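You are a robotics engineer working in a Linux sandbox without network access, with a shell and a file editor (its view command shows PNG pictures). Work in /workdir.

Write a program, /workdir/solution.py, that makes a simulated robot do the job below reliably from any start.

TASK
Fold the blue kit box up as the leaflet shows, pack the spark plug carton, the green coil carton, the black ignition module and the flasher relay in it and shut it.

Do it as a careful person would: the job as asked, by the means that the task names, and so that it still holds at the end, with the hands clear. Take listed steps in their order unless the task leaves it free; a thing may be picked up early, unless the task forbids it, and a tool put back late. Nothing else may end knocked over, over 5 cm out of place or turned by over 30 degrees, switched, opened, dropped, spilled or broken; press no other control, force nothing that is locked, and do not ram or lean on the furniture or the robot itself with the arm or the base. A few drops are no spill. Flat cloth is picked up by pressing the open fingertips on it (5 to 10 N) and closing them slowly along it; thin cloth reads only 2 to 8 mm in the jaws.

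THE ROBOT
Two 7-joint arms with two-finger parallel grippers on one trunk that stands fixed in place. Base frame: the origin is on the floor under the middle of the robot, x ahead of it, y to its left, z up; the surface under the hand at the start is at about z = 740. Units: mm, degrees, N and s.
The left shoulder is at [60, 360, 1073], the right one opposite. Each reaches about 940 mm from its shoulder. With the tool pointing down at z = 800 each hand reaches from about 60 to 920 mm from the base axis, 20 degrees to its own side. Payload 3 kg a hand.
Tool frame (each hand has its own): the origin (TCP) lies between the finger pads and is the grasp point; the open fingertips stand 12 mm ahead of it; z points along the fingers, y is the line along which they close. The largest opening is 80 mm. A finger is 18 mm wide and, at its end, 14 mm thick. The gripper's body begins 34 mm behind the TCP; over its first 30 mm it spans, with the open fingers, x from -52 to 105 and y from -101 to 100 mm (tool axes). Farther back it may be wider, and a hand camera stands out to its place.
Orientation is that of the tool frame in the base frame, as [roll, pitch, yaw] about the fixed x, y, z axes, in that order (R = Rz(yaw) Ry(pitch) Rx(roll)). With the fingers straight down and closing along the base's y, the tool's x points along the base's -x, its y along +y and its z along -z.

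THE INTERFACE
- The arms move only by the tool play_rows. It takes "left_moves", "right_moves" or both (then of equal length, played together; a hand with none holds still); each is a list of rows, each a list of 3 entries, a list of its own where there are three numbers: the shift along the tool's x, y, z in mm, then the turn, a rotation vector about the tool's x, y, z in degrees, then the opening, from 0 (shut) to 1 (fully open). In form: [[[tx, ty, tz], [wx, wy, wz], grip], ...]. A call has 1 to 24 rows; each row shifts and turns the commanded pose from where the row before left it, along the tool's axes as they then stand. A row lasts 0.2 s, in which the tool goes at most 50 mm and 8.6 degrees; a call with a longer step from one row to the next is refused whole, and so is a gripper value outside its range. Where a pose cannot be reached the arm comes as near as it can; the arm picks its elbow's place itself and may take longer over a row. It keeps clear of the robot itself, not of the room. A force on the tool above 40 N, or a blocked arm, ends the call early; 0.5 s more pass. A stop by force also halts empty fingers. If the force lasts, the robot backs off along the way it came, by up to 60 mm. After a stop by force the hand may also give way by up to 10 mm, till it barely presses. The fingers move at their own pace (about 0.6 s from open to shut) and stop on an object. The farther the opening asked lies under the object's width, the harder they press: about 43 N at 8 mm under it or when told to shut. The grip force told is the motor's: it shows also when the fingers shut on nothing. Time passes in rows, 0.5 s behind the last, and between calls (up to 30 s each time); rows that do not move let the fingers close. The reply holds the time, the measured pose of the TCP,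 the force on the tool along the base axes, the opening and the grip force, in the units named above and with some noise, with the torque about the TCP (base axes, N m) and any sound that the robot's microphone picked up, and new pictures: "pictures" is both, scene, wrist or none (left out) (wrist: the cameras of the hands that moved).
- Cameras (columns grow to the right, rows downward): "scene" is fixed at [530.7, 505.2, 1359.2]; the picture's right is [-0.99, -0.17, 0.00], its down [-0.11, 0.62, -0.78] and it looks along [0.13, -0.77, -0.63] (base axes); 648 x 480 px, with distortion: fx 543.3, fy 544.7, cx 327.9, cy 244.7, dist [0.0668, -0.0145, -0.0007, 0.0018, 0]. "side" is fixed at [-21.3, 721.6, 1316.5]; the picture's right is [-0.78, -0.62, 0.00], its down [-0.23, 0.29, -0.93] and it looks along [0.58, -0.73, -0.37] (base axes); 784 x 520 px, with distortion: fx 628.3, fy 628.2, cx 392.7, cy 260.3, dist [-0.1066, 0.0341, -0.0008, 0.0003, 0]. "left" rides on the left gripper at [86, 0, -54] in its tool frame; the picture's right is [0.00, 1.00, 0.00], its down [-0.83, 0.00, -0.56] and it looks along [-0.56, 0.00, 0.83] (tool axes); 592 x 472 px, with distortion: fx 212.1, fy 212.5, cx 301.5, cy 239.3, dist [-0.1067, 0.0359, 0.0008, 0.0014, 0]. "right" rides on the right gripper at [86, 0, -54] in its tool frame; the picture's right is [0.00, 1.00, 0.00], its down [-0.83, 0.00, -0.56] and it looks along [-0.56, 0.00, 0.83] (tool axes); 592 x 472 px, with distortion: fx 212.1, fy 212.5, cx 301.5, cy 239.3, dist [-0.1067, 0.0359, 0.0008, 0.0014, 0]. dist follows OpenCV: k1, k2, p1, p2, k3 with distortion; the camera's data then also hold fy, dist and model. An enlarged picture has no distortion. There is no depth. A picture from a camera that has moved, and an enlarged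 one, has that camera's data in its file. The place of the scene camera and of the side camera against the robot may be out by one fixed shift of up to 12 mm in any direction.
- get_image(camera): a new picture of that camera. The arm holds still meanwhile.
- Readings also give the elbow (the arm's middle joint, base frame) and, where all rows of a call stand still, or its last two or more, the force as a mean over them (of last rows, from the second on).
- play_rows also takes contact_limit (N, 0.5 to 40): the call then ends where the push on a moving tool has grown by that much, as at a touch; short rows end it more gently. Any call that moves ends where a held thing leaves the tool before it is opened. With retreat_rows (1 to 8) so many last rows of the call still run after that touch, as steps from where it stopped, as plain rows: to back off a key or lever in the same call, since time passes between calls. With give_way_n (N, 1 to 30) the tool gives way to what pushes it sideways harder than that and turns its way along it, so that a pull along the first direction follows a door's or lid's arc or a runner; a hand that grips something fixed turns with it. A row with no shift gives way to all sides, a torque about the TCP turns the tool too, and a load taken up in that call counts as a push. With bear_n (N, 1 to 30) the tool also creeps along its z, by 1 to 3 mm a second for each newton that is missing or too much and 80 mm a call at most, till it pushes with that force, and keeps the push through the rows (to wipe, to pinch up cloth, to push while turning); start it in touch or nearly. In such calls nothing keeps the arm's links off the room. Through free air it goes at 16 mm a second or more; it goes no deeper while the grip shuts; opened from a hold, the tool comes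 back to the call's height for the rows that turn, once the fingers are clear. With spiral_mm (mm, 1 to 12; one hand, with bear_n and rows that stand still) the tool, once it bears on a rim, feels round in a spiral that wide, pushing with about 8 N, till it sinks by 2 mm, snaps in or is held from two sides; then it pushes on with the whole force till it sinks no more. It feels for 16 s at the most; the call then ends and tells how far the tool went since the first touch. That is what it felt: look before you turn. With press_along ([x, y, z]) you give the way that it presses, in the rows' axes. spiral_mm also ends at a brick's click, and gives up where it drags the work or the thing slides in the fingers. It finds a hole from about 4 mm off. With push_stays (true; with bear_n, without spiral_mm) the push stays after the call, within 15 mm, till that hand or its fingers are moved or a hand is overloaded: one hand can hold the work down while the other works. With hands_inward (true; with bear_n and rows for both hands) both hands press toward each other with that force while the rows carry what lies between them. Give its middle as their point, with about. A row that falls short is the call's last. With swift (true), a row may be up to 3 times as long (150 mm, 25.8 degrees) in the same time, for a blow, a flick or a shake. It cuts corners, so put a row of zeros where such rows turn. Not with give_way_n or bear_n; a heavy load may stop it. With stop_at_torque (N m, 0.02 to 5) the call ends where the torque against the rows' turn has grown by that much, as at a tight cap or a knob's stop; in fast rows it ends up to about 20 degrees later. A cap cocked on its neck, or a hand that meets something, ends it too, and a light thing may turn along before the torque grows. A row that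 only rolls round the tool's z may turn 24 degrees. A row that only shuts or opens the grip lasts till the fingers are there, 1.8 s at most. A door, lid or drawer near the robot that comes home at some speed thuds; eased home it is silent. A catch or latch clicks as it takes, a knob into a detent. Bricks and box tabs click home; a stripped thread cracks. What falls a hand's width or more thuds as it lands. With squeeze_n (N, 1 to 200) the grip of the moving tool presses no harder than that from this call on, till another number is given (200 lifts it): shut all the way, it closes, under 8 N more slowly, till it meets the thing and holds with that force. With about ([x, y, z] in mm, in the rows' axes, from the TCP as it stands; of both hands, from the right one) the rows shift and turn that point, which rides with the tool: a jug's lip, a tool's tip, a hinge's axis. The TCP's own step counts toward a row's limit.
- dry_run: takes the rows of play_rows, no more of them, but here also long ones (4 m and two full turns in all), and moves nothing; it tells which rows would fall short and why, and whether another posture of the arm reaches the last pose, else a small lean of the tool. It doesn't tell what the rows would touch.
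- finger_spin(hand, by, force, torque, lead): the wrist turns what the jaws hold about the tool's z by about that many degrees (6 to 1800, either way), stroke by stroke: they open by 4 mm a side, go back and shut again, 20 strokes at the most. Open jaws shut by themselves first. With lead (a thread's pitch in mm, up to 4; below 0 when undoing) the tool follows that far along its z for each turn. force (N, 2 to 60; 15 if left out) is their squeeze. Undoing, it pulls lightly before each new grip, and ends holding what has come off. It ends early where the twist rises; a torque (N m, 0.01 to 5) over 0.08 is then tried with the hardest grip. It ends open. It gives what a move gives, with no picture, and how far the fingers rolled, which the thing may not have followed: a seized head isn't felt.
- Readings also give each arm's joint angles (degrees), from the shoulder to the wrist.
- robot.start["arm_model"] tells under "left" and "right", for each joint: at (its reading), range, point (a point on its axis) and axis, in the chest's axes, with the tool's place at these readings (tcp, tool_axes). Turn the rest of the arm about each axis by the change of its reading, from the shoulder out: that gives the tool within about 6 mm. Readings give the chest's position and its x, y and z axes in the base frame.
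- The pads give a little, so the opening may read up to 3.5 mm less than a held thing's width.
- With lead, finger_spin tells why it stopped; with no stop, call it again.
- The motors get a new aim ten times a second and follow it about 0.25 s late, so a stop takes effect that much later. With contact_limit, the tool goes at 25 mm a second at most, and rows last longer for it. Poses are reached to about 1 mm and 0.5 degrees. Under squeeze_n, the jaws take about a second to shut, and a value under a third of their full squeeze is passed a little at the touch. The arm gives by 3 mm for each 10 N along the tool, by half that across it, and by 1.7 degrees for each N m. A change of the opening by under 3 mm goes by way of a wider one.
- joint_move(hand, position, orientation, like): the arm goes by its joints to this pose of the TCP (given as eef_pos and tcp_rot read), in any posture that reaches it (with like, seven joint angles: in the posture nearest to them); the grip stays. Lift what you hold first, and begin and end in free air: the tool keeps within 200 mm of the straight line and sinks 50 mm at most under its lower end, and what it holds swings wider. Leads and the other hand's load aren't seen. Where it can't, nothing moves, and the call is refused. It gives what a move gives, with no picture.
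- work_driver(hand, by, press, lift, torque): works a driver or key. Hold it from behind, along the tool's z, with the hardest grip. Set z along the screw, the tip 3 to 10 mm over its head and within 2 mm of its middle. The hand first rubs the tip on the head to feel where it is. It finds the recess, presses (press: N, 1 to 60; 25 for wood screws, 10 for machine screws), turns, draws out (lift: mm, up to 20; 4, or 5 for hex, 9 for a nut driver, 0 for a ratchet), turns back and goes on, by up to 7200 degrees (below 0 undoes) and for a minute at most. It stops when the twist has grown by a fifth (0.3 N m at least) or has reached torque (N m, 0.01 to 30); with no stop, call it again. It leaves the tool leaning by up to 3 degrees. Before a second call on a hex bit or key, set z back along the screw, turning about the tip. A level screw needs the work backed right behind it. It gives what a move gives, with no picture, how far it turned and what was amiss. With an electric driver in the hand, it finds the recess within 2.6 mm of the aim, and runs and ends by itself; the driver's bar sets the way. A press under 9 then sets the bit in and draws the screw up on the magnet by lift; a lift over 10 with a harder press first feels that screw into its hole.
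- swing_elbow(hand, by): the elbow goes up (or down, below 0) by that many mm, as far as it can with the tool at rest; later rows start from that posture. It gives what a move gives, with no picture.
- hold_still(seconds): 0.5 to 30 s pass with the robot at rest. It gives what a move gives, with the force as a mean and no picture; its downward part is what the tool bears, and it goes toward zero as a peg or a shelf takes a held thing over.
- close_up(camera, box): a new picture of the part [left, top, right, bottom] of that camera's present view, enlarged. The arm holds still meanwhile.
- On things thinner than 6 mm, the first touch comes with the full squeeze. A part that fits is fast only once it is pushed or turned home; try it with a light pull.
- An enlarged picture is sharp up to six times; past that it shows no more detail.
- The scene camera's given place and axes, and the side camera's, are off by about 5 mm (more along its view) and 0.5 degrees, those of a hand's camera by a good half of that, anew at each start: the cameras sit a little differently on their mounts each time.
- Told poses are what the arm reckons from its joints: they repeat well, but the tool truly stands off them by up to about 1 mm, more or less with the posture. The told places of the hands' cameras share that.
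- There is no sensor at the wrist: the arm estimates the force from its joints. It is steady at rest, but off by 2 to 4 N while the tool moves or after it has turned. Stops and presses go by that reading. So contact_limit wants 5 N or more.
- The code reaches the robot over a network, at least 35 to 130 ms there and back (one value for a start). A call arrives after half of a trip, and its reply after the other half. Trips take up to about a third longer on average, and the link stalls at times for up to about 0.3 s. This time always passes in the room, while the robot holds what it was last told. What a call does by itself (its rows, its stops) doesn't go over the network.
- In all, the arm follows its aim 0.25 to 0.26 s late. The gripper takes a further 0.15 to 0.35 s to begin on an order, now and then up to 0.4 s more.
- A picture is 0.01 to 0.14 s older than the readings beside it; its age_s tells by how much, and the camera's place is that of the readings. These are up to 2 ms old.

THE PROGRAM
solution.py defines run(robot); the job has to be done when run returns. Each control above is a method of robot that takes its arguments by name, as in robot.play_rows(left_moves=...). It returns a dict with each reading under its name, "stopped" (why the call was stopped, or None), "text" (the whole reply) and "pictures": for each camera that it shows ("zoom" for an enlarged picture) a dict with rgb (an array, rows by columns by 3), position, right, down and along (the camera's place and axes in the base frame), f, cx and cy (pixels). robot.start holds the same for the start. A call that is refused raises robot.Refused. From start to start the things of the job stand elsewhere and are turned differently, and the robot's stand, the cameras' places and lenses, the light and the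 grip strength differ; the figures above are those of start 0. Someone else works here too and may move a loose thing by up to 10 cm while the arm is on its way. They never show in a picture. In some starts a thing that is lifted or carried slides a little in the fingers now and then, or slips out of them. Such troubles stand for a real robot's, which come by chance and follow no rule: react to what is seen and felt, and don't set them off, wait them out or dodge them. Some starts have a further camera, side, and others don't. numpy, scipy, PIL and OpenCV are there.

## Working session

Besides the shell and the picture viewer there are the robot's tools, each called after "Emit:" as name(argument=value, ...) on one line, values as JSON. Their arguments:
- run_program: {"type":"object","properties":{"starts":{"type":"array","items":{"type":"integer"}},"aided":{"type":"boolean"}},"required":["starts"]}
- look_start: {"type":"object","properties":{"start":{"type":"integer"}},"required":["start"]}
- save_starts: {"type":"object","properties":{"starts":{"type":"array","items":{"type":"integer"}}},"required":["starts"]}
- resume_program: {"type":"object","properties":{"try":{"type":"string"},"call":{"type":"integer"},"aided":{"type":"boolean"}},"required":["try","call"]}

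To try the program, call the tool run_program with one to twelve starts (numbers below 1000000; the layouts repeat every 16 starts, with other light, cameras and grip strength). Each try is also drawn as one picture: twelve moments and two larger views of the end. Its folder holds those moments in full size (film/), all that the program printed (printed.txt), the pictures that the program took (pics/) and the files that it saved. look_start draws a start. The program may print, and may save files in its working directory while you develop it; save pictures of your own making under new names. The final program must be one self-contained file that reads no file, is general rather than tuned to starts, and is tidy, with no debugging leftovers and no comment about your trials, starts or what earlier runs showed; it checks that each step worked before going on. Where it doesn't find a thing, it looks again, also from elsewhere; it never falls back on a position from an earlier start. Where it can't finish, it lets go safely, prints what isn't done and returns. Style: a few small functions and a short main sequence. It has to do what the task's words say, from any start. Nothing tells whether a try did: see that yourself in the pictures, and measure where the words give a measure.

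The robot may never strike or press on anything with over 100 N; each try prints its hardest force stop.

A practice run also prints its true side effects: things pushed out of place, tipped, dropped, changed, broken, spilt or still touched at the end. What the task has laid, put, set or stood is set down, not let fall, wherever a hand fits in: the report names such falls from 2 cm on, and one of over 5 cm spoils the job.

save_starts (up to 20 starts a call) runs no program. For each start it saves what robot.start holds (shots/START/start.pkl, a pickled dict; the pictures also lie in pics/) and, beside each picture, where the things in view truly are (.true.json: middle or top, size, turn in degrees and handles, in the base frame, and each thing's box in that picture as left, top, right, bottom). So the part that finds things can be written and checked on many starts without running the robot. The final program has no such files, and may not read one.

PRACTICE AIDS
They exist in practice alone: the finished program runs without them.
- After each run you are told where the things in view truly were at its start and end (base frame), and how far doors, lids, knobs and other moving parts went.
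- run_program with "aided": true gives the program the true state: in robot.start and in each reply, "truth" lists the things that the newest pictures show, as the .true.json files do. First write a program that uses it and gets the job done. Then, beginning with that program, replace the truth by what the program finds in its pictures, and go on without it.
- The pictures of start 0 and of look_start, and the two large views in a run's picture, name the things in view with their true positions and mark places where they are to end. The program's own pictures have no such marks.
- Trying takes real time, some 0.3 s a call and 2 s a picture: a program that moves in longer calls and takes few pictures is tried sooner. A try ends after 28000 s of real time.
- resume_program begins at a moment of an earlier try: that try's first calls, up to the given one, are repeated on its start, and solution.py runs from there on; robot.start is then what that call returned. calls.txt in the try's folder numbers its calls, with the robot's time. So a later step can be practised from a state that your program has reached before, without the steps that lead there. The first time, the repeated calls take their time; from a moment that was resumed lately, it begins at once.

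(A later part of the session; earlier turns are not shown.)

View /workdir/pics/a.png

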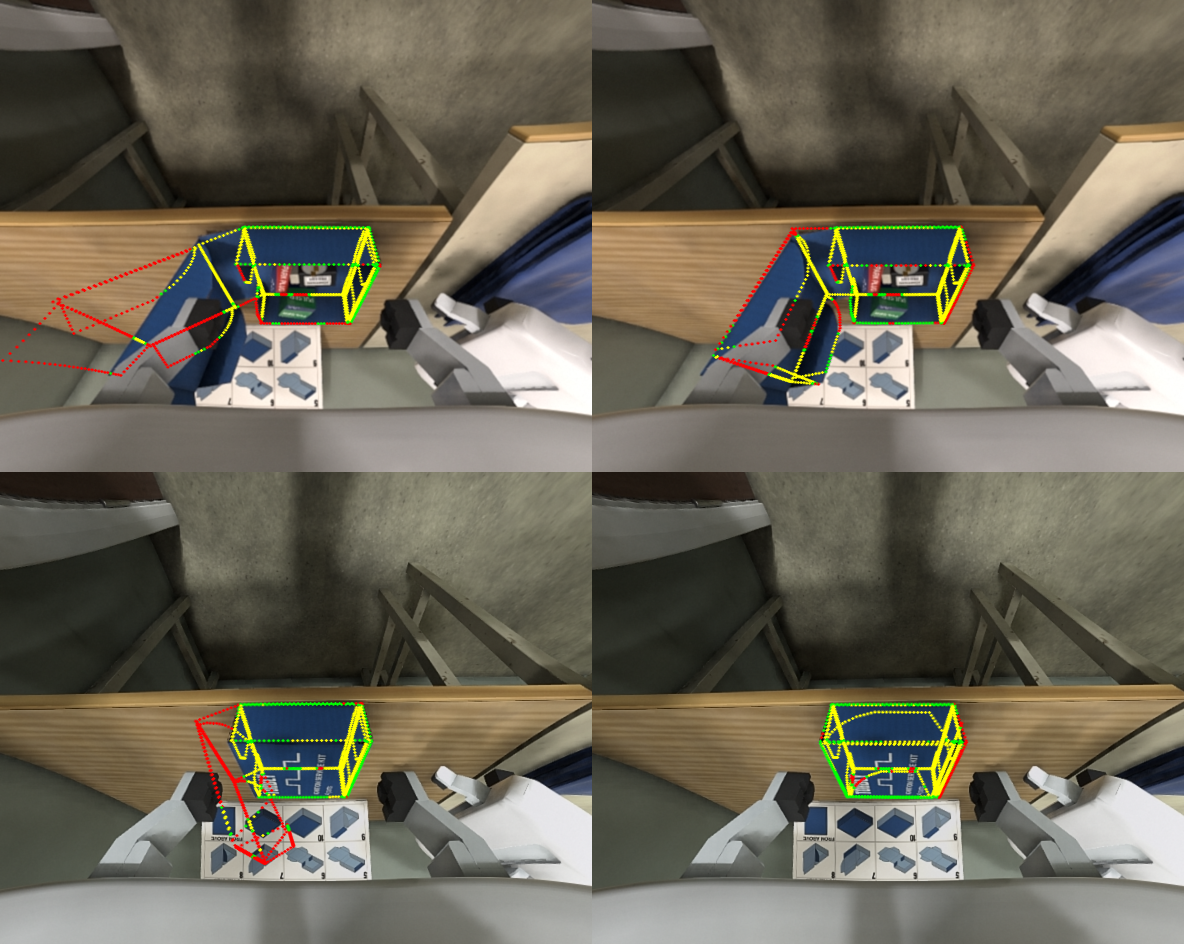

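```bash
cd /workdir && wc -l src/*.py && cat src/a_core.py
```

```text
  194 src/a_core.py
   20 src/arms.py
  122 src/b_model.py
  233 src/c_see.py
  336 src/d_handle.py
   87 src/dev.py
   15 src/dev0.py
  292 src/e_fold.py
   46 src/f_main.py
 1345 total
"""Fold the kit box from its flat blank, pack the four parts in it and shut it.

Units are mm, degrees and N. The box frame has its origin on the table under the middle of
the floor panel, +y toward the lid and +x toward the side that faces the robot at work.
"""
from collections import namedtuple
from contextlib import suppress
from itertools import product

import cv2
import numpy as np
from scipy.ndimage import label, map_coordinates
from scipy.optimize import least_squares
from scipy.spatial.distance import cdist
from scipy.spatial.transform import Rotation

X, Y, Z = np.eye(3)
TABLE = 740.0
CARD = 1.5
TIP = 12.5  # from the TCP to the fingers' ends
JAW = 80.0
WORK_AREA = (670, -200)  # about the middle of the table
WORK_POSE = (590, -110, 180)  # where the box suits both arms
LOOKOUTS = [((583, 200), (583, -420)), ((673, 200), (673, -450)), ((620, -20), (560, -480))]  # left and right hand
MIDDLE = (0, 60, 0)  # the blank's centre of mass
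DRAG_GAIN = 1.3  # card lags behind the fingers that slide it

Way = namedtuple('Way', 'place axes gap step', defaults=(None, None, None, 40))


class Trouble(Exception):
    """A move or a step did not go as planned."""


class Slip(Trouble):
    """What a hand held has left it."""


def turn(axis, degrees):
    return Rotation.from_rotvec(np.multiply(axis, degrees), degrees=True).as_matrix()


def polar(radius, degrees):
    return radius * np.array([np.cos(np.radians(degrees)), np.sin(np.radians(degrees))])


def wrap(degrees, period=360):
    return (degrees + period / 2) % period - period / 2


def tool(camera_side, lean=0):
    """Axes of a hand that points down, its top leaning toward its camera's side."""
    upright = np.c_[camera_side, np.cross(-Z, camera_side), -Z]
    return turn(np.cross(Z, camera_side), lean) @ upright


# ---------------------------------------------------------------- moving

class Hand:
    """One arm: its commanded pose, its last readings and its camera's correction."""

    def __init__(self, robot, name):
        self.robot, self.name, self.side = robot, name, 1 if name == 'left' else -1
        self.reply, self.clicks, self.laden = robot.start, 0, False
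        self.gap = float(np.clip(self.read('width'), 0, JAW))
        self.place, self.axes = self.measured()
        self.mount, self.gains = np.zeros(6), np.ones(3, np.float32)

    def read(self, key):
        return np.array(self.reply[f'{self.name}_{key}'], float)

    def measured(self):
        return self.read('eef_pos'), Rotation.from_euler('xyz', self.read('tcp_rot'), degrees=True).as_matrix()

    def undrift(self):
        """Bring the commanded pose of a hand in free air back to the measured one."""
        place, axes = self.measured()
        twist = Rotation.from_matrix(axes.T @ self.axes).as_rotvec(degrees=True)
        self.place = place + np.clip(self.place - place, -0.8, 0.8)
        self.axes = axes @ turn(np.clip(twist, -0.4, 0.4), 1)

    def rows(self, ways, swing):
        """The rows that lead through the waypoints, each with the pose it ends at."""
        place, axes, gap, rows = self.place, self.axes, self.gap, []
        for way in ways:
            shift = np.zeros(3) if way.place is None else way.place - place
            twist = np.zeros(3) if way.axes is None else Rotation.from_matrix(axes.T @ way.axes).as_rotvec(degrees=True)
            gap = gap if way.gap is None else way.gap
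            count = int(max(np.linalg.norm(shift) / way.step, np.linalg.norm(twist) / swing)) + 1
            for _ in range(count):
                row = [(axes.T @ shift / count).tolist(), (twist / count).tolist(), float(gap / JAW)]
                place, axes = place + shift / count, axes @ turn(twist, 1 / count)
                rows.append((row, (place, axes, gap)))
        return rows

    def roll(self, axes):
        """The hand's turn about the vertical, counted within the range of its wrist."""
        return wrap(np.degrees(np.arctan2(-axes[1, 0], -axes[0, 0])) + 75 * self.side) - 75 * self.side

    def strain(self, axes):
        """How far these axes turn the wrist from its easiest posture."""
        return abs(self.roll(axes) + 30 * self.side)

    def route(self, way, height):
        """Waypoints that lead up to that height over the table, and across to above the given one."""
        start, above = (np.r_[place[:2], max(place[2], TABLE + height)] for place in (self.place, way.place))
        rolls = self.roll(self.axes), self.roll(way.axes)
        halfway = [Way((start + above) / 2, turn(Z, np.diff(rolls)[0] / 2) @ self.axes)] if np.ptp(rolls) > 150 else []
        return [Way(start), *halfway, Way(above, way.axes, way.gap)]

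    def reaches(self, way):
        shoulder = np.array([60, 360 * self.side, 1073])
        if np.linalg.norm(way.place - 300 * way.axes[:, 2] - shoulder) > 775:
            return False
        rows = self.rows([step._replace(step=4000) for step in (*self.route(way, 110), way)], swing=360)
        return 'fall short' not in self.robot.dry_run(**{f'{self.name}_moves': [row for row, _ in rows]})['text']

    def travel(self, way, height=110):
        self.move(*self.route(way, height), roaming=True)

    def posture(self, angles):
        """The tool's pose at these joint angles, followed by how far the elbow lies left of the shoulder-wrist line."""
        model, axes, origin, joints = self.robot.start['arm_model'][self.name], np.eye(3), np.zeros(3), []
        for angle, zero, point, axis in zip(angles, model['at'], model['point'], model['axis']):
            joints.append(axes @ point + origin)
            axes = axes @ turn(axis, angle - zero)
            origin = joints[-1] - axes @ point
        leftward = np.cross(Z, joints[6] - joints[0])
        return np.r_[joints[6], 300 * axes.ravel(), (joints[3] - joints[0]) @ leftward / np.linalg.norm(leftward)]

    def take_posture(self, angles):
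        flip = 180 * (angles[1] < 0)  # the shoulder has two ways to point the upper arm
        like = [wrap(angles[0] + flip), abs(angles[1]), wrap(angles[2] + flip), *angles[3:]]
        orientation = Rotation.from_matrix(self.axes).as_euler('xyz', degrees=True)
        with suppress(self.robot.Refused):
            self.reply = self.robot.joint_move(hand=self.name, position=self.place.tolist(),
                                               orientation=orientation.tolist(), like=[*map(float, like)])
            if self.reply['stopped']:
                self.place, self.axes = self.measured()
                raise Trouble(self.reply['stopped'])

    def mind_elbow(self, bound_for):
        """Swing the wandering elbow to the left, off the wall and the other forearm; small swings leave the hand still."""
        angles = taken = self.read('joint angles')
        *pose, tilt = self.posture(angles)
        wanted = 150 if self.name == 'left' else np.interp(min(self.place[1], bound_for[1]), (-550, -280), (180, 75))
        if abs(tilt - wanted) > 35 or angles[1] < 0:
            for goal in np.linspace(tilt, wanted, 16):
                angles = least_squares(lambda trial: self.posture(trial) - [*pose, goal], angles, method='lm').x
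                if goal == wanted or angles[1] > 0 and np.abs(angles - taken).max() > 10:
                    self.take_posture(taken := angles)

    def move(self, *ways, **options):
        return play({self: ways}, **options)

    def grip(self, gap, squeeze=200):
        self.move(Way(gap=gap), squeeze_n=squeeze)

    def rise(self, height):
        if self.place[2] < TABLE + height:
            self.move(Way(np.r_[self.place[:2], TABLE + height]))
            self.undrift()

    def press(self, force):
        """Bear straight down, and keep bearing until this hand moves again."""
        self.move(*[Way()] * 4, bear_n=force, push_stays=True, press_along=(self.axes.T @ -Z).tolist())


def play(plans, swing=8, roaming=False, **options):
    """Lead each hand through its waypoints, both at once. True if a feeling move touched."""
    rows = {hand: hand.rows(ways, swing) for hand, ways in plans.items()}
    count, batch = max(map(len, rows.values())), 6 if roaming else 24
    for own in rows.values():
        own += [([[0, 0, 0], [0, 0, 0], own[-1][0][2]], own[-1][1])] * (count - len(own))
    for first in range(0, count, batch):
        parts = {hand: own[first:first + batch] for hand, own in rows.items()}
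        moves = {f'{hand.name}_moves': [row for row, _ in part] for hand, part in parts.items()}
        reply = next(iter(plans)).robot.play_rows(**moves, **options)
        fault = reply['stopped'] or ('out of reach' in reply['text'] and 'out of reach')
        for hand, part in parts.items():
            hand.reply, hand.clicks = reply, hand.clicks + reply['text'].count('click')
            hand.place, hand.axes, hand.gap = part[-1][1]
            if fault or 'bear_n' in options:
                hand.place, hand.axes = hand.measured()
        if fault and 'left the tool' in fault:
            raise Slip(fault)
        if reply['stopped'] and 'contact_limit' in options:
            return True
        if fault:
            raise Trouble(fault)
        for hand, ways in plans.items() if roaming else ():
            hand.mind_elbow(ways[-1].place)
            hand.undrift()
    return False
```

```bash
cd /workdir && cat src/b_model.py src/c_see.py
```

```text
# ---------------------------------------------------------------- the things

Panel = namedtuple('Panel', 'parent out hinge outline')  # hinge: the crease's distance along out
SIDES = {'near': 1, 'far': -1}


def mirrored(*corners):
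    return [*corners, *[(-x, y) for x, y in corners[::-1]]]


def trapezium(half0, y0, half1, y1):
    return mirrored((half0, y0), (half1, y1))


def blank_panels():
    """The blank as it lies flat, parents before their children."""
    panels = {
        'floor': Panel('table', Y, 0, trapezium(86, -74.5, 86, 74.5)),
        'front wall': Panel('floor', -Y, 74.5, trapezium(87, -74.5, 87, -127)),
        'wall top': Panel('front wall', -Y, 127, trapezium(85, -127, 85, -131.5)),
        'inner wall': Panel('wall top', -Y, 131.5, mirrored((84.5, -131.5), (81, -183), (66, -183), (66, -185), (30, -185), (30, -183))),
        'back wall': Panel('floor', Y, 74.5, trapezium(86, 74.5, 86, 127)),
        'lid': Panel('back wall', Y, 127, trapezium(83, 127, 83, 269)),
        'flap': Panel('lid', Y, 269, trapezium(78.5, 269, 67, 314))}
    for end, sign in SIDES.items():
        for name, parent, out, hinge, outline in (
                ('side', 'floor', sign * X, 86, [(86, -72), (138.5, -72), (138.5, 72), (86, 72)]),
                ('front ear', f'{end} side', -Y, 72, [(88.3, -72), (137, -72), (137, -113), (127, -132.5), (88.3, -132.5)]),
                ('back ear', f'{end} side', Y, 72, [(88.3, 72), (137, 72), (137, 110), (127, 129), (88.3, 129)]),
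                ('wing', 'lid', sign * X, 83, [(83, 132.5), (94, 135), (104, 141), (112, 149), (120, 161), (128, 182),
                                               (128, 247), (83, 265)])):
            panels[f'{end} {name}'] = Panel(parent, out, hinge, np.multiply(outline, (sign, 1)))
    return panels


def rim_points(outline, spacing=5):
    corners = np.c_[outline, np.full(len(outline), CARD / 2)]
    return np.concatenate([np.linspace(a, b, int(np.linalg.norm(b - a) / spacing) + 1, endpoint=False)
                           for a, b in zip(corners, np.roll(corners, 1, 0))])


PANELS = blank_panels()
RIMS = {name: rim_points(panel.outline) for name, panel in PANELS.items()}
RIM_OWNERS = np.repeat([*RIMS], [*map(len, RIMS.values())])


class Box:
    """The kit box: its pose (x, y, yaw) on the table and how far each crease is folded."""

    def __init__(self, pose, angles=None):
        self.pose = np.array(pose, float)
        self.angles = angles or dict.fromkeys(PANELS, 0.0)

    def axes(self):
        return turn(Z, self.pose[2])

    def point(self, local):
        return np.asarray(local) @ self.axes().T + [*self.pose[:2], TABLE]

    def at(self, local, axes, contact=TIP * Z, gap=None, step=40):
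        """The waypoint that brings the hand's contact point to a point of the box frame."""
        axes = self.axes() @ axes
        return Way(self.point(local) - axes @ contact, axes, gap, step)

    def holds(self, points, margin):
        local = (points - self.point((0, 0, 0))) @ self.axes()
        return self.angles['front wall'] > 70 and (np.abs(local[:, :2]) + margin < (85, 69)).all()

    def rims(self, eye):
        """Points round every panel, on the face that is turned to the eye."""
        frames, points = {'table': (self.axes(), self.point((0, 0, 0)))}, []
        for name, panel in PANELS.items():
            axes, origin = frames[panel.parent]
            crease = panel.hinge * panel.out + CARD / 2 * Z
            own = axes @ turn((panel.out[1], -panel.out[0], 0), self.angles[name])
            frames[name] = own, origin + (axes - own) @ crease
            rim = RIMS[name] @ own.T + frames[name][1]
            points.append(rim + CARD / 2 * np.sign(own[:, 2] @ (eye - rim[0])) * own[:, 2])
        return np.concatenate(points)

    def on_outline(self, eye):
        """Which rim points stand against the background, seen from the eye."""
        rays = self.rims(eye) - eye
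        cells = np.clip(rays[:, :2] / np.maximum(-rays[:, 2:], 1) * (eye[2] - TABLE) + 700, 5, 1395)
        shadow = np.zeros((1400, 1400), np.uint8)
        for name in PANELS:
            cv2.fillConvexPoly(shadow, cv2.convexHull(np.int32(cells[RIM_OWNERS == name] + 0.5)), 1)
        inner = cv2.erode(cv2.dilate(shadow, np.ones((5, 5))), np.ones((9, 9)))
        return map_coordinates(inner, cells.T[::-1], order=0) == 0


class Part:
    """A thing to pack. Its shapes (length, width, height, symmetry) are the ways it can rest."""

    def __init__(self, name, colour, shapes, slot):
        self.name, self.colour, self.shapes, self.slot = name, colour, shapes, slot
        self.shape, self.pose = shapes[0], None

    def rim(self, pose):
        """Points round the part's top, as high as the relay's pins if it is round."""
        corners = self.corners(pose)
        height = self.shape[2] + (10 if self.shape[3] < 90 else 2)
        return rim_points(corners[:len(corners) // 2, :2]) + (TABLE + height) * Z

    def corners(self, pose, shape=None):
        length, width, height, symmetry = shape or self.shape
        if symmetry < 90:
            plan = [polar(width / 2, angle) for angle in range(0, 360, 30)]
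        else:
            plan = trapezium(length / 2, -width / 2, length / 2, width / 2)
        corners = np.array([(*corner, z) for z in (0, height) for corner in plan])
        return corners @ turn(Z, pose[2]).T + [*pose[:2], TABLE]


def kit_parts():
    """The parts in packing order, each with its pose in the box frame."""
    return [Part('spark plug carton', 'red', [(88, 24, 24, 180)], (8, 44, 0)),
            Part('ignition module', 'grey', [(62, 37, 22, 180), (62, 22, 37, 180)], (3, -18, 90)),
            Part('flasher relay', 'any', [(30, 30, 32, 15), (33, 29, 27, 180)], (54, -19, 0)),
            Part('coil carton', 'green', [(45, 45, 45, 90)], (-52, -5, 0))]


# ---------------------------------------------------------------- seeing

COLOURS = {  # lowest and highest (warmth, greenness), once the light's cast is taken out
    'wood': ((0.125, -0.03), (0.25, 0.05)), 'card': ((-1, -0.08), (-0.14, 0.03)), 'grey': ((-0.06, -0.035), (0.07, 0.035)),
    'red': ((0.05, -1), (1, -0.1)), 'green': ((-1, 0.09), (1, 1))}


class Room(namedtuple('Room', 'front wall end easel easel_from easel_to')):
    """The table's front edge (x), its two ends (y) and the foot of the leaflet's easel (x, y, y)."""

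    def on_table(self, points, margin=0):
        x, y = points[..., 0], points[..., 1]
        beside_easel = (x < self.easel - margin) | (y < self.easel_from - margin) | (y > self.easel_to + margin)
        return (x > self.front + margin) & (y > self.wall + margin) & (y < self.end - margin) & beside_easel


def depth_in_blue(blueness):
    """Each pixel's signed distance from the edge of the blue, which is put halfway up the local contrast."""
    blueness, window = np.minimum(blueness, 0.25), np.ones((9, 9))
    level = np.clip((0.25 + cv2.erode(blueness, window)) / 2, 0.03, 0.16)
    blue = cv2.resize(blueness - level, None, fx=3, fy=3) > 0
    inside, outside = (cv2.distanceTransform(np.uint8(mask), cv2.DIST_L2, 5) for mask in (blue, ~blue))
    return cv2.resize(inside - outside, blueness.shape[::-1], interpolation=cv2.INTER_AREA) / 3


class View:
    """A new picture from a hand's camera, sorted by colour."""

    def __init__(self, hand):
        self.hand = hand
        self.picture = picture = hand.robot.get_image(camera=hand.name)['pictures'][hand.name]
        self.eye = np.array(picture['position'], float)
        self.axes = np.c_[picture['right'], picture['down'], picture['along']]
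        self.lens = np.array([[picture['f'], 0, picture['cx']], [0, picture.get('fy', picture['f']), picture['cy']], [0, 0, 1]])
        self.distortion = np.array(picture.get('dist', np.zeros(5)), float)
        rgb = cv2.GaussianBlur(picture['rgb'].astype(np.float32), (0, 0), 0.6) + 3
        self.ground, self.clear = self.trace(rgb.shape[:2])
        wood = rgb[self.clear & (np.abs(self.ground - WORK_AREA) < (150, 400)).all(2) & (rgb[..., 0] > 1.35 * rgb[..., 2])]
        if len(wood) > 5000:
            hand.gains = np.float32((0.42, 0.34, 0.24) / np.median(wood, axis=0))
        red, green, blue = cv2.split(rgb * hand.gains / (rgb @ hand.gains)[..., None])
        tint = cv2.merge([red - blue, green - (red + blue) / 2])
        self.maps = {name: cv2.inRange(tint, *bounds) // 255 for name, bounds in COLOURS.items()}
        things = cv2.morphologyEx(1 - self.maps['wood'] - self.maps['card'], cv2.MORPH_OPEN, np.ones((3, 3)))
        self.maps['any'] = cv2.morphologyEx(things, cv2.MORPH_CLOSE, np.ones((5, 5)))
        self.depth_in_card = depth = depth_in_blue(blue - red)
        contrast = np.hypot(*np.gradient(np.log(cv2.GaussianBlur(rgb.sum(2), (0, 0), 1.2))))
        self.maps['cover'] = np.clip(depth, -1, 1)
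        self.maps['edge'] = np.clip(np.maximum(12 * contrast * (depth > -3), 2.5 - np.abs(depth)), 0.3, 1) - 0.5

    def trace(self, shape):
        """Where each pixel looks on the table's plane, and which look down steeply and past the fingers."""
        pixels = np.float32(np.indices(shape)[::-1].transpose(1, 2, 0))
        flat = cv2.undistortPoints(pixels.reshape(-1, 1, 2), self.lens, self.distortion).reshape(pixels.shape)
        rays = np.dstack([flat, np.ones(shape)]) @ self.axes.T
        slope = rays[..., :2] / np.maximum(-rays[..., 2:], 1e-3)
        return self.eye[:2] + slope * (self.eye[2] - TABLE), (np.linalg.norm(slope, axis=2) < 2) & (flat[..., 1] < 0.24)

    def project(self, points):
        ray = ((points - self.eye) @ self.axes - self.hand.mount[:3]) @ turn(self.hand.mount[3:], 1)
        flat = np.clip(ray[..., :2] / np.maximum(ray[..., 2:], 1e-3), -3, 3)
        k1, k2, p1, p2, k3 = self.distortion
        rr = (flat ** 2).sum(-1, keepdims=True)
        bent = flat * (1 + rr * (k1 + rr * (k2 + rr * k3)) + 2 * flat @ [[p2], [p1]]) + rr * (p2, p1)
        return bent @ self.lens[:2, :2] + self.lens[:2, 2]

    def sample(self, image, points, beyond=0.0):
        return map_coordinates(image, np.moveaxis(self.project(points), -1, 0)[::-1], float, order=1, cval=beyond)

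    def silhouette(self, *bodies, hollow=False):
        """A mask of the pixels that these convex sets of points cover, or only outline."""
        mask = np.zeros(self.clear.shape, np.uint8)
        for body in bodies:
            hull = cv2.convexHull(np.int32(16 * np.clip(self.project(body), -999, 1999)))
            if hollow:
                cv2.polylines(mask, [hull], True, 1, shift=4)
            else:
                cv2.fillConvexPoly(mask, hull, 1, shift=4)
        return mask

    def mean(self, image, body):
        return cv2.mean(image, self.silhouette(body))[0]

    def total(self, image, *bodies, hollow=False):
        mask = self.silhouette(*bodies, hollow=hollow)
        return cv2.mean(image, mask)[0] * cv2.countNonZero(mask)

    def edge_distance(self, points):
        """How many pixels the points lie inside (+) or outside (-) the blue card's outline."""
        return self.sample(self.depth_in_card, points, 99)


def table_grid(spacing, height=0):
    xs, ys = np.arange(430, 1000, spacing), np.arange(-780, 380, spacing)
    return np.stack(np.meshgrid(xs, ys, TABLE + height, indexing='ij'), -1)[:, :, 0]


def longest_run(flags, values):
    runs, count = label(flags)
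    if not count:
        raise Trouble('the table does not look as expected')
    inside = values[runs == np.argmax(np.bincount(runs)[1:]) + 1]
    return inside[0], inside[-1]


def find_room(views):
    grid = table_grid(3)
    xs, ys = grid[:, 0, 0], grid[0, :, 1]
    wood, card = (np.max([view.sample(view.maps[name] * view.clear, grid) for view in views], 0) > 0.5 for name in ('wood', 'card'))
    wall, end = longest_run((wood | card)[(xs > 550) & (xs < 800)].mean(0) > 0.2, ys)
    across = (ys > wall) & (ys < end)
    front, _ = longest_run(wood[:, across].mean(1) > 0.1, xs)
    first, last = longest_run(across & (wood[(xs > 890) & (xs < 930)].mean(0) < 0.3), ys)
    leaflet = ~(wood | card)[:, (ys > first) & (ys < last)]
    easel, _ = longest_run((xs > 780) & (leaflet.mean(1) > 0.15), xs)
    return Room(front, wall, end, easel - 5, first - 25, last + 25)


def misfit(distances, cap):
    """Rim points may lie hidden within the blue, so those outside it count for more."""
    return np.where(distances > 0, np.minimum(distances, cap), np.minimum(-distances, 2 * cap)).mean(-1)


def search_box(box, views):
    """Put the box at the pose, anywhere on the table, whose outline fits the pictures best."""
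    shifts = table_grid(14)[5:30, 25:68].reshape(-1, 1, 3) - TABLE * Z
    shape, above, found = Box((0, 0, 0), box.angles), 9 * TABLE * Z, []
    outline = shape.rims(above)[shape.on_outline(above)][::4]
    for yaw in range(0, 360, 5):
        costs = sum(misfit(view.edge_distance(outline @ turn(Z, -yaw) + shifts), 10) for view in views)
        found.append((costs.min(), *shifts[costs.argmin(), 0, :2], yaw))
    box.pose = np.array(min(found)[1:], float)


def likeness(box, view):
    """How well the card covers the blue, and how much of its rims lies on edges."""
    rims = box.rims(view.eye)
    panels = [rims[RIM_OWNERS == name] for name in PANELS]
    return view.total(view.maps['cover'], *panels) / 4 + view.total(view.maps['edge'], *panels, hollow=True)


def scan_creases(box, views, names):
    """Try every angle for the named creases, one by one and all together."""
    def score(angles):
        change = sum(abs(angles[name] - expected[name]) for name in names)
        return sum(likeness(Box(box.pose, angles), view) for view in views) - 0.15 * change
    expected, singly = box.angles, [[name] for name in names]
    for group in [*singly[::-1], names, *singly] if len(names) > 1 else singly:
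        angles = np.arange(-35 if 'ear' in group[0] else 0, 120, 2.5)
        box.angles = max(box.angles, *[{**box.angles, **dict.fromkeys(group, angle)} for angle in angles], key=score)


def fit_outline(box, views, apply, spreads, scales):
    """Least squares on the card's outline; apply() sets the unknowns, which are expected within their spreads of 0."""
    def residuals(change, scale):
        apply(change * spreads)
        distances = np.concatenate([view.edge_distance(box.rims(view.eye)[shown[view]]) for view in views]) / scale
        return np.r_[distances / np.hypot(1, distances), change]
    change, shown = np.zeros(len(spreads)), {view: box.on_outline(view.eye) for view in views}
    for scale in scales:
        change = least_squares(lambda values: residuals(values - 1, scale), change + 1, max_nfev=20).x - 1
    apply(change * spreads)


def fit_box(box, views, scales):
    """Refine the box's pose and its folded creases; what the pictures do not show stays as it was."""
    pose, folded = box.pose, {name: angle for name, angle in box.angles.items() if abs(angle) > 10}

    def apply(change):
        box.pose = pose + change[:3]
        box.angles.update({name: angle + more for (name, angle), more in zip(folded.items(), change[3:])})
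    fit_outline(box, views, apply, np.r_[10, 10, 4, [5] * len(folded)], scales)


def fit_mount(hand, box, views):
    """Correct a camera's mounting so that its views of the flat blank agree with one another."""
    pose = box.pose

    def apply(change):
        box.pose, hand.mount = pose + change[:3], change[3:]
    fit_outline(box, views, apply, np.r_[10, 10, 4, [5] * 3, [0.5] * 3], (10, 4, 1.5))


def climb(score, start, steps):
    """The height and the place of a score's nearest peak."""
    best, height = np.array(start, float), score(start)
    for scale in (1, 0.5, 0.25, 0.1):
        while True:
            trials = best + scale * np.r_[np.diag(steps), -np.diag(steps)]
            heights = [score(trial) for trial in trials]
            if max(heights) <= height:
                break
            best, height = trials[np.argmax(heights)], max(heights)
    return height, best


def find_part(part, evidence, room):
    """Fit a part's outline where its colour shows most. False if nothing there is like it."""
    def cover(pose, shape):
        return sum(view.total(image, part.corners(pose, shape)) for view, image in matching.items())
    matching = {view: np.minimum(image, 0.35 + cv2.dilate(view.maps[part.colour], np.ones((11, 11))))
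                for view, image in evidence.items()}
    grid = table_grid(4, 0.7 * part.shape[2])
    colour = np.max([view.sample(view.maps[part.colour] * (image > 0.5), grid) for view, image in evidence.items()], 0)
    colour = cv2.GaussianBlur(colour, (0, 0), part.shape[0] / 12)
    if colour.max() < 0.04:
        return False
    middle = grid.reshape(-1, 3)[colour.argmax(), :2]
    fits = [(*climb(lambda pose: favour * cover(pose, shape), (*middle, yaw), (6, 6, 15)), shape)
            for shape, favour in zip(part.shapes, (1, 0.85)) for yaw in range(0, shape[3], 45)]
    _, pose, shape = max(fits, key=lambda fit: fit[0])
    if max(view.mean(image, part.corners(pose, shape)) for view, image in evidence.items()) < 0.4 or not room.on_table(pose, -15):
        return False
    part.pose, part.shape = pose, shape
    return True


def find_parts(cell, views, wanted):
    """Those of the wanted parts that the views show; plain colours come first, and each part hides its pixels from the rest."""
    evidence = {}
    for view in views:
        sure = cell.room.on_table(view.ground, 4) | (view.maps['red'] + view.maps['green'] > 0)
        evidence[view] = cv2.blur(np.where(sure, 2.0 * view.maps['any'] - 1, 0.3 * view.maps['grey']) * view.clear, (3, 3))
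    found = set()
    for part in sorted(cell.parts, key=lambda part: (part in wanted, ('green', 'red', 'grey', 'any').index(part.colour))):
        if part in wanted and find_part(part, evidence, cell.room):
            found.add(part)
        if part.pose is not None:
            for view, image in evidence.items():
                image[cv2.dilate(view.silhouette(part.corners(part.pose)), np.ones((7, 7))) > 0] = 0
    return found
```

```bash
cd /workdir && cat src/d_handle.py
```

```text
# ---------------------------------------------------------------- keeping track

class Cell:
    """The two hands and all that is known of the table."""

    def __init__(self, robot):
        self.robot = robot
        self.left, self.right = self.hands = Hand(robot, 'left'), Hand(robot, 'right')
        self.box, self.parts, self.room = Box(WORK_POSE), kit_parts(), None

    def loose(self):
        return [part for part in self.parts if part.pose is None or not self.box.holds(part.rim(part.pose), -6)]


def astray(box, views):
    """Does much of the box's supposed outline lie on bare table?"""
    rims = [box.rims(view.eye) for view in views]
    return max(np.mean((view.sample(view.maps['wood'], rim) > 0.5) & (view.edge_distance(rim) < -5))
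               for view, rim in zip(views, rims)) > 0.06


def track(box, views, *creases):
    """Bring the box's pose and the named creases up to date; if that fails, search for it, and then doubt every crease."""
    known = box.angles
    for search, names in ((False, creases), (True, creases), (True, (*PANELS,)[1:])):
        seen = Box(box.pose, dict(known))
        if search:
            search_box(seen, views)
        fit_box(seen, views, (8, 4, 1.5) if search else (4, 1.5))
        scan_creases(seen, views, names)
        fit_box(seen, views, (2, 1))
        if not astray(seen, views):
            box.pose = seen.pose
            return known.update({name: seen.angles[name] for name in names})
    raise Trouble('the box does not look as expected')


def look(box, hand, way, *creases):
    hand.travel(way._replace(gap=JAW), 90)
    hand.move(way)
    track(box, [View(hand)], *creases)


def withdraw(cell, lookouts=LOOKOUTS[0]):
    """Raise both hands to where their cameras see the whole table."""
    play({hand: hand.route(Way(np.array([*place, TABLE + 260]), tool(-X, 8), JAW), 110)
          for hand, place in zip(cell.hands, lookouts)}, roaming=True)


def survey(cell):
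    """Find the box and the loose parts; from other places too if need be."""
    missing = set(cell.loose())
    for lookouts in LOOKOUTS:
        withdraw(cell, lookouts)
        views = [View(hand) for hand in cell.hands]
        with suppress(Trouble):
            cell.room = cell.room or find_room(views)
            track(cell.box, views)
            missing -= find_parts(cell, views, missing)
            if not missing:
                return None if lookouts is LOOKOUTS[0] else withdraw(cell)
    raise Trouble('cannot make out the ' + (' or the '.join(part.name for part in missing) or 'box'))


# ---------------------------------------------------------------- handling the parts

def hand_blocks(gap):
    """Opposite corners, in tool axes, of the blocks that make up a hand."""
    blocks = [((-26, -104, -130), (26, 104, -34)), ((-53, -20, -88), (-26, 20, -44)), ((78, -18, -88), (112, 18, -48)),
              ((26, -8, -105), (80, 8, -70)), ((-50, -50, -260), (50, 50, -130))]
    for sign, (half, thick, start, end) in product((1, -1), ((14, 26, -34, -6), (9, 14, -6, TIP))):
        blocks.append(((-half, sign * gap / 2, start), (half, sign * (gap / 2 + thick), end)))
    return np.sort(blocks, axis=1)


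def other_rims(cell, part):
    return np.concatenate([other.rim(other.pose) for other in cell.parts if other is not part])


def is_free(cell, way, part):
    """Is there room at this waypoint for a hand that is after the given part?"""
    room, blocks = cell.room, hand_blocks(way.gap)
    x, y, z = (np.array([corner for block in blocks for corner in product(*block.T)]) @ way.axes.T + way.place).T
    at_easel = (x > room.easel + 0.25 * (z - TABLE) - 5) & (y > room.easel_from) & (y < room.easel_to)
    if at_easel.any() or y.min() < room.wall + 7 or z.min() < TABLE + 3:
        return False
    rims = cell.box.rims(way.place)
    points = np.concatenate([rims[rims[:, 2] > TABLE + 8] - 3 * Z, other_rims(cell, part)])
    points = ((points - way.place) @ way.axes)[:, None]
    return not ((points > blocks[:, 0] - 4) & (points < blocks[:, 1] + 4)).all(2).any()


def hand_for(cell, y):
    return cell.left if y > -150 else cell.right


def first_possible(cell, hand, part, choices):
    """Of (cost, waypoint) pairs, the cheapest waypoint that is free and in reach."""
    ways = (way for _, way in sorted(choices, key=lambda choice: choice[0]))
    return next((way for way in ways if is_free(cell, way, part) and hand.reaches(way)), None)


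def plan_grasp(cell, hand, part, square):
    """A square grasp is upright and straight across the part's width, as the box's walls demand."""
    length, width, height, symmetry = part.shape
    place = np.r_[part.pose[:2], TABLE + max(22, height - 11)]
    leans, skews = ([0], [0]) if square else ((0, -10, 10, -20, 20, -30), (0, -15, 15, -30, 30))
    choices = []
    for lean, skew, heading in product(leans, skews, range(0, 360, symmetry if square else min(symmetry, 90))):
        span = width if heading % symmetry == 0 else length
        axes = tool(np.r_[polar(1, part.pose[2] + heading + skew), 0], lean)
        cost = abs(lean) + 1.5 * abs(skew) + span - width + hand.strain(axes) / 10
        choices += [(cost - margin, Way(place, axes, span + margin + abs(skew) / 3)) for margin in (24, 12)]
    return first_possible(cell, hand, part, [choice for choice in choices if choice[1].gap <= JAW])


def pick(cell, hand, part, square):
    """Look at the part from close above until it stays where it was seen, then grip it."""
    settled = False
    for _ in range(5):
        grasp = plan_grasp(cell, hand, part, square)
        if grasp is None:
            raise Trouble(f'no room to grip the {part.name}')
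        hand.travel(grasp, 120)
        if settled:
            break
        before = part.pose
        if part not in find_parts(cell, [View(hand)], cell.loose()):
            raise Trouble(f'the {part.name} is not where it was')
        settled = np.linalg.norm((part.pose - before)[:2]) < 12
    hand.move(Way(grasp.place + 30 * Z, step=20))
    if hand.move(grasp._replace(step=4), contact_limit=8):
        raise Trouble(f'the fingers met something beside the {part.name}')
    hand.grip(0, squeeze=35)
    if not part.shape[1] - 5 < hand.read('width') < (part.shape[1] + 7 if square else grasp.gap - 3):
        hand.grip(grasp.gap)
        raise Trouble(f'the {part.name} is not properly in the jaws')
    hand.laden = True


def held_at(hand, part, x, y, heading, floor=0):
    """The waypoint, with the camera's side turned to that heading, at which a part that has just been gripped rests at x, y."""
    spin = turn(Z, heading - 180 - hand.roll(hand.axes))
    place = spin @ (hand.place - [*part.pose[:2], 0]) + [x, y, floor]
    return Way(place, spin @ hand.axes, min(JAW, hand.read('width') + 7))


def carried_pose(hand, part, way):
    """Where a part that has just been gripped will be when the hand is at the waypoint."""
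    place = way.axes @ hand.axes.T @ ([*part.pose[:2], 0] - hand.place) + way.place
    return np.r_[place[:2], part.pose[2] + hand.roll(way.axes) - hand.roll(hand.axes)]


def clearance(cell, part, way):
    """How high the part has to be lifted to pass over what lies on its way."""
    points = np.concatenate([cell.box.rims(way.place), other_rims(cell, part)])
    distances = cdist(points[:, :2], np.linspace(part.pose[:2], way.place[:2], 30)).min(1)
    under_hand = 45 * (distances > 60) * (way.axes[2, 2] < -0.99)
    return np.max((points[:, 2] - under_hand)[distances < 140], initial=TABLE) - TABLE + 14


def put(cell, hand, part, way):
    """Carry the gripped part to the waypoint, lower it until it rests and let go."""
    if way is None:
        raise Trouble(f'no room to set the {part.name} down')
    lift, pose = clearance(cell, part, way), carried_pose(hand, part, way)
    hand.move(Way(hand.place + lift * Z, step=15))
    hand.travel(way._replace(gap=0), hand.place[2] - TABLE)
    hand.move(Way(way.place + min(lift, 60) * Z, step=25))
    hand.move(Way(way.place + 8 * Z, step=5), Way(way.place - Z, step=2.5), contact_limit=6)
    hand.grip(way.gap)
    hand.laden, part.pose = False, pose
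    hand.rise(110)


def work_zone(box):
    """A map, 1 mm to the cell, of where the card and the hands will sweep the table."""
    goal = Box(WORK_POSE)
    areas = [goal.point(np.c_[trapezium(half, start, half, end), [0] * 4])
             for half, start, end in ((175, -190, 378), (35, -262, 0), (253, 225, 290))]
    for share in np.linspace(0, 2, 41):
        areas.append(Box(on_the_way(box, min(share, 1), max(share - 1, 0)), box.angles).rims(2 * TABLE * Z))
    zone = np.zeros((1400, 1100), np.uint8)
    for area in areas:
        cv2.fillConvexPoly(zone, cv2.convexHull(np.int32(area[:, :2] + (0, 900))), 1)
    return cv2.dilate(zone, np.ones((19, 19)))


def in_zone(zone, points):
    return map_coordinates(zone, (points[:, 1] + 900, points[:, 0]), order=0).any()


def parking_place(cell, hand, part):
    """The nearest waypoint that leaves the gripped part out of the way, with room for a square grasp."""
    zone, others, choices = cv2.dilate(work_zone(cell.box), np.ones((17, 17))), other_rims(cell, part)[:, :2], []
    for x, y, heading in product(range(530, 800, 15), range(-640, 260, 10), (90, 180, 270)):
        if zone[y + 900, x] or hand is not hand_for(cell, y) or np.hypot(x - 60, y - 360 * hand.side) > 755:
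            continue
        way = held_at(hand, part, x, y, heading)
        rim = part.rim(carried_pose(hand, part, way))
        if in_zone(zone, rim) or not cell.room.on_table(rim, 12).all() or cdist(rim[:, :2], others).min() < 50:
            continue
        if is_free(cell, Way(way.place - 8 * Y + 8 * X, tool(np.r_[polar(1, heading), 0]), way.gap + 12), part):
            choices.append((np.linalg.norm(way.place - hand.place) + hand.strain(way.axes) / 3, way))
    return first_possible(cell, hand, part, choices)


def packing_place(cell, hand, part):
    """The waypoint that leaves the gripped part in the box, as near its own slot as there is room."""
    box, others, choices = cell.box, other_rims(cell, part)[:, :2], []
    for dx, dy, spin in product(range(-120, 121, 6), range(-90, 91, 6), (0, 90, 180, 270)):
        x, y, _ = box.point((part.slot[0] + dx, part.slot[1] + dy, 0))
        if box.holds(np.array([[x, y, 0]]), 18):
            way = held_at(hand, part, x, y, box.pose[2] + part.slot[2] + spin, CARD)
            rim = part.rim(carried_pose(hand, part, way))
            if box.holds(rim, 6) and cdist([*rim[:, :2], (x, y)], others).min() > 6:
                choices.append((np.hypot(dx, dy) + spin % 180 / 3 + hand.strain(way.axes) / 100, way))
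    return first_possible(cell, hand, part, choices)


def drag(hand, way, shift, force):
    """Press on something flat and slide it over the table."""
    hand.travel(way, 70)
    hand.move(Way(way.place + 18 * Z), Way(way.place + 3 * Z, step=8))
    hand.press(force)
    hand.move(Way(hand.place + np.r_[shift, 0], step=8), bear_n=force, press_along=(hand.axes.T @ -Z).tolist())
    hand.rise(70)


def pull_out(cell, hand, part):
    """Slide a part that no grasp can reach toward the middle of the table."""
    top = np.r_[part.pose[:2], TABLE + part.shape[2] + 2]
    choices = []
    for heading, lean in product((0, 180), (0, -10, 10, -20, 20, -30)):
        axes = tool(np.r_[polar(1, part.pose[2] + heading + 90), 0], lean)
        choices.append((abs(lean), Way(top - axes @ (9 * np.sign(lean), 0, TIP), axes, 25)))
    way = first_possible(cell, hand, part, choices)
    if way is None:
        raise Trouble(f'cannot get at the {part.name}')
    across = way.axes[:2, 0] / np.linalg.norm(way.axes[:2, 0])
    drag(hand, way, 40 * across * np.sign(across @ (WORK_AREA - part.pose[:2])), 5)


def can_grasp(cell, part, square=False):
    return plan_grasp(cell, hand_for(cell, part.pose[1]), part, square) is not None


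def relocate(cell, part, packing=False):
    """Bring a part one move nearer to being parked, or packed."""
    hand = hand_for(cell, part.pose[1])
    if packing and can_grasp(cell, part, square=True):
        pick(cell, hand, part, square=True)
        put(cell, hand, part, packing_place(cell, hand, part))
    elif can_grasp(cell, part):
        pick(cell, hand, part, square=False)
        put(cell, hand, part, parking_place(cell, hand, part))
    else:
        pull_out(cell, hand, part)
    survey(cell)


def clear_table(cell):
    """Move the loose parts out of the way of the folding."""
    for _ in range(8):
        zone = work_zone(cell.box)
        parts = [part for part in cell.loose() if in_zone(zone, part.rim(part.pose))]
        if not parts:
            return
        relocate(cell, max(parts, key=lambda part: (can_grasp(cell, part), part.shape[2])))
    raise Trouble('parts still lie in the way')


# ---------------------------------------------------------------- placing the box

def on_the_way(box, slid, turned):
    """The box's pose once these shares of the shift and of the turn to the work pose are made; it swerves round the easel."""
    degrees = wrap(WORK_POSE[2] - box.pose[2])
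    middle = box.point(MIDDLE) + slid * misplacement(box) - abs(degrees) / 5 * np.sin(np.pi * turned) * X
    yaw = box.pose[2] + turned * degrees
    return np.r_[(middle - turn(Z, yaw) @ MIDDLE)[:2], yaw]


def misplacement(box):
    return Box(WORK_POSE).point(MIDDLE) - box.point(MIDDLE)


def slide_blank(cell):
    """Slide the flat blank to where both hands reach it."""
    box = cell.box
    for _ in range(6):
        clear_table(cell)
        shift = misplacement(box)[:2]
        if np.linalg.norm(shift) < 25:
            return
        drag(cell.right, Way(box.point(MIDDLE) + (TIP + CARD) * Z, tool(-X), JAW), DRAG_GAIN * shift, 7)
        box.pose[:2] += shift
        survey(cell)
    raise Trouble('the blank will not slide into place')


def square_up(cell):
    """Take the box by an upright side and bring it to the work pose."""
    box, hand = cell.box, cell.right
    for _ in range(4):
        clear_table(cell)
        degrees = wrap(WORK_POSE[2] - box.pose[2])
        if abs(degrees) < 5 and np.linalg.norm(misplacement(box)) < 18:
            return
        end = max(SIDES, key=lambda end: box.angles[f'{end} side'])
        outward, upward = polar(40, box.angles[f'{end} side'])
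        point, axes = (SIDES[end] * (86 + outward), 0, upward), tool(Y if degrees > 0 else -Y)
        ways = [Box(on_the_way(box, share, share)).at(point, axes, 0 * Z, step=10) for share in np.linspace(0, 1, 13)]
        hand.travel(ways[0]._replace(gap=30), 90)
        hand.move(ways[0])
        hand.grip(0)
        hand.move(*ways, swing=4)
        hand.grip(30)
        box.pose = np.array(WORK_POSE, float)
        survey(cell)
    raise Trouble('the box will not turn into place')


def calibrate(cell):
    """Learn how each camera sits on its hand from three views of the flat blank."""
    for hand in cell.hands:
        views = []
        for camera_side, y, height in ((Y, 90, 110), (X, 40, 190), (-Y, -30, 110)):
            hand.travel(Box(WORK_POSE).at((0, y, height), tool(camera_side)))
            views.append(View(hand))
        withdraw(cell)
        fit_mount(hand, cell.box, views)
        if astray(cell.box, views):
            hand.mount = np.zeros(6)
            raise Trouble('the views of the blank do not agree')
```

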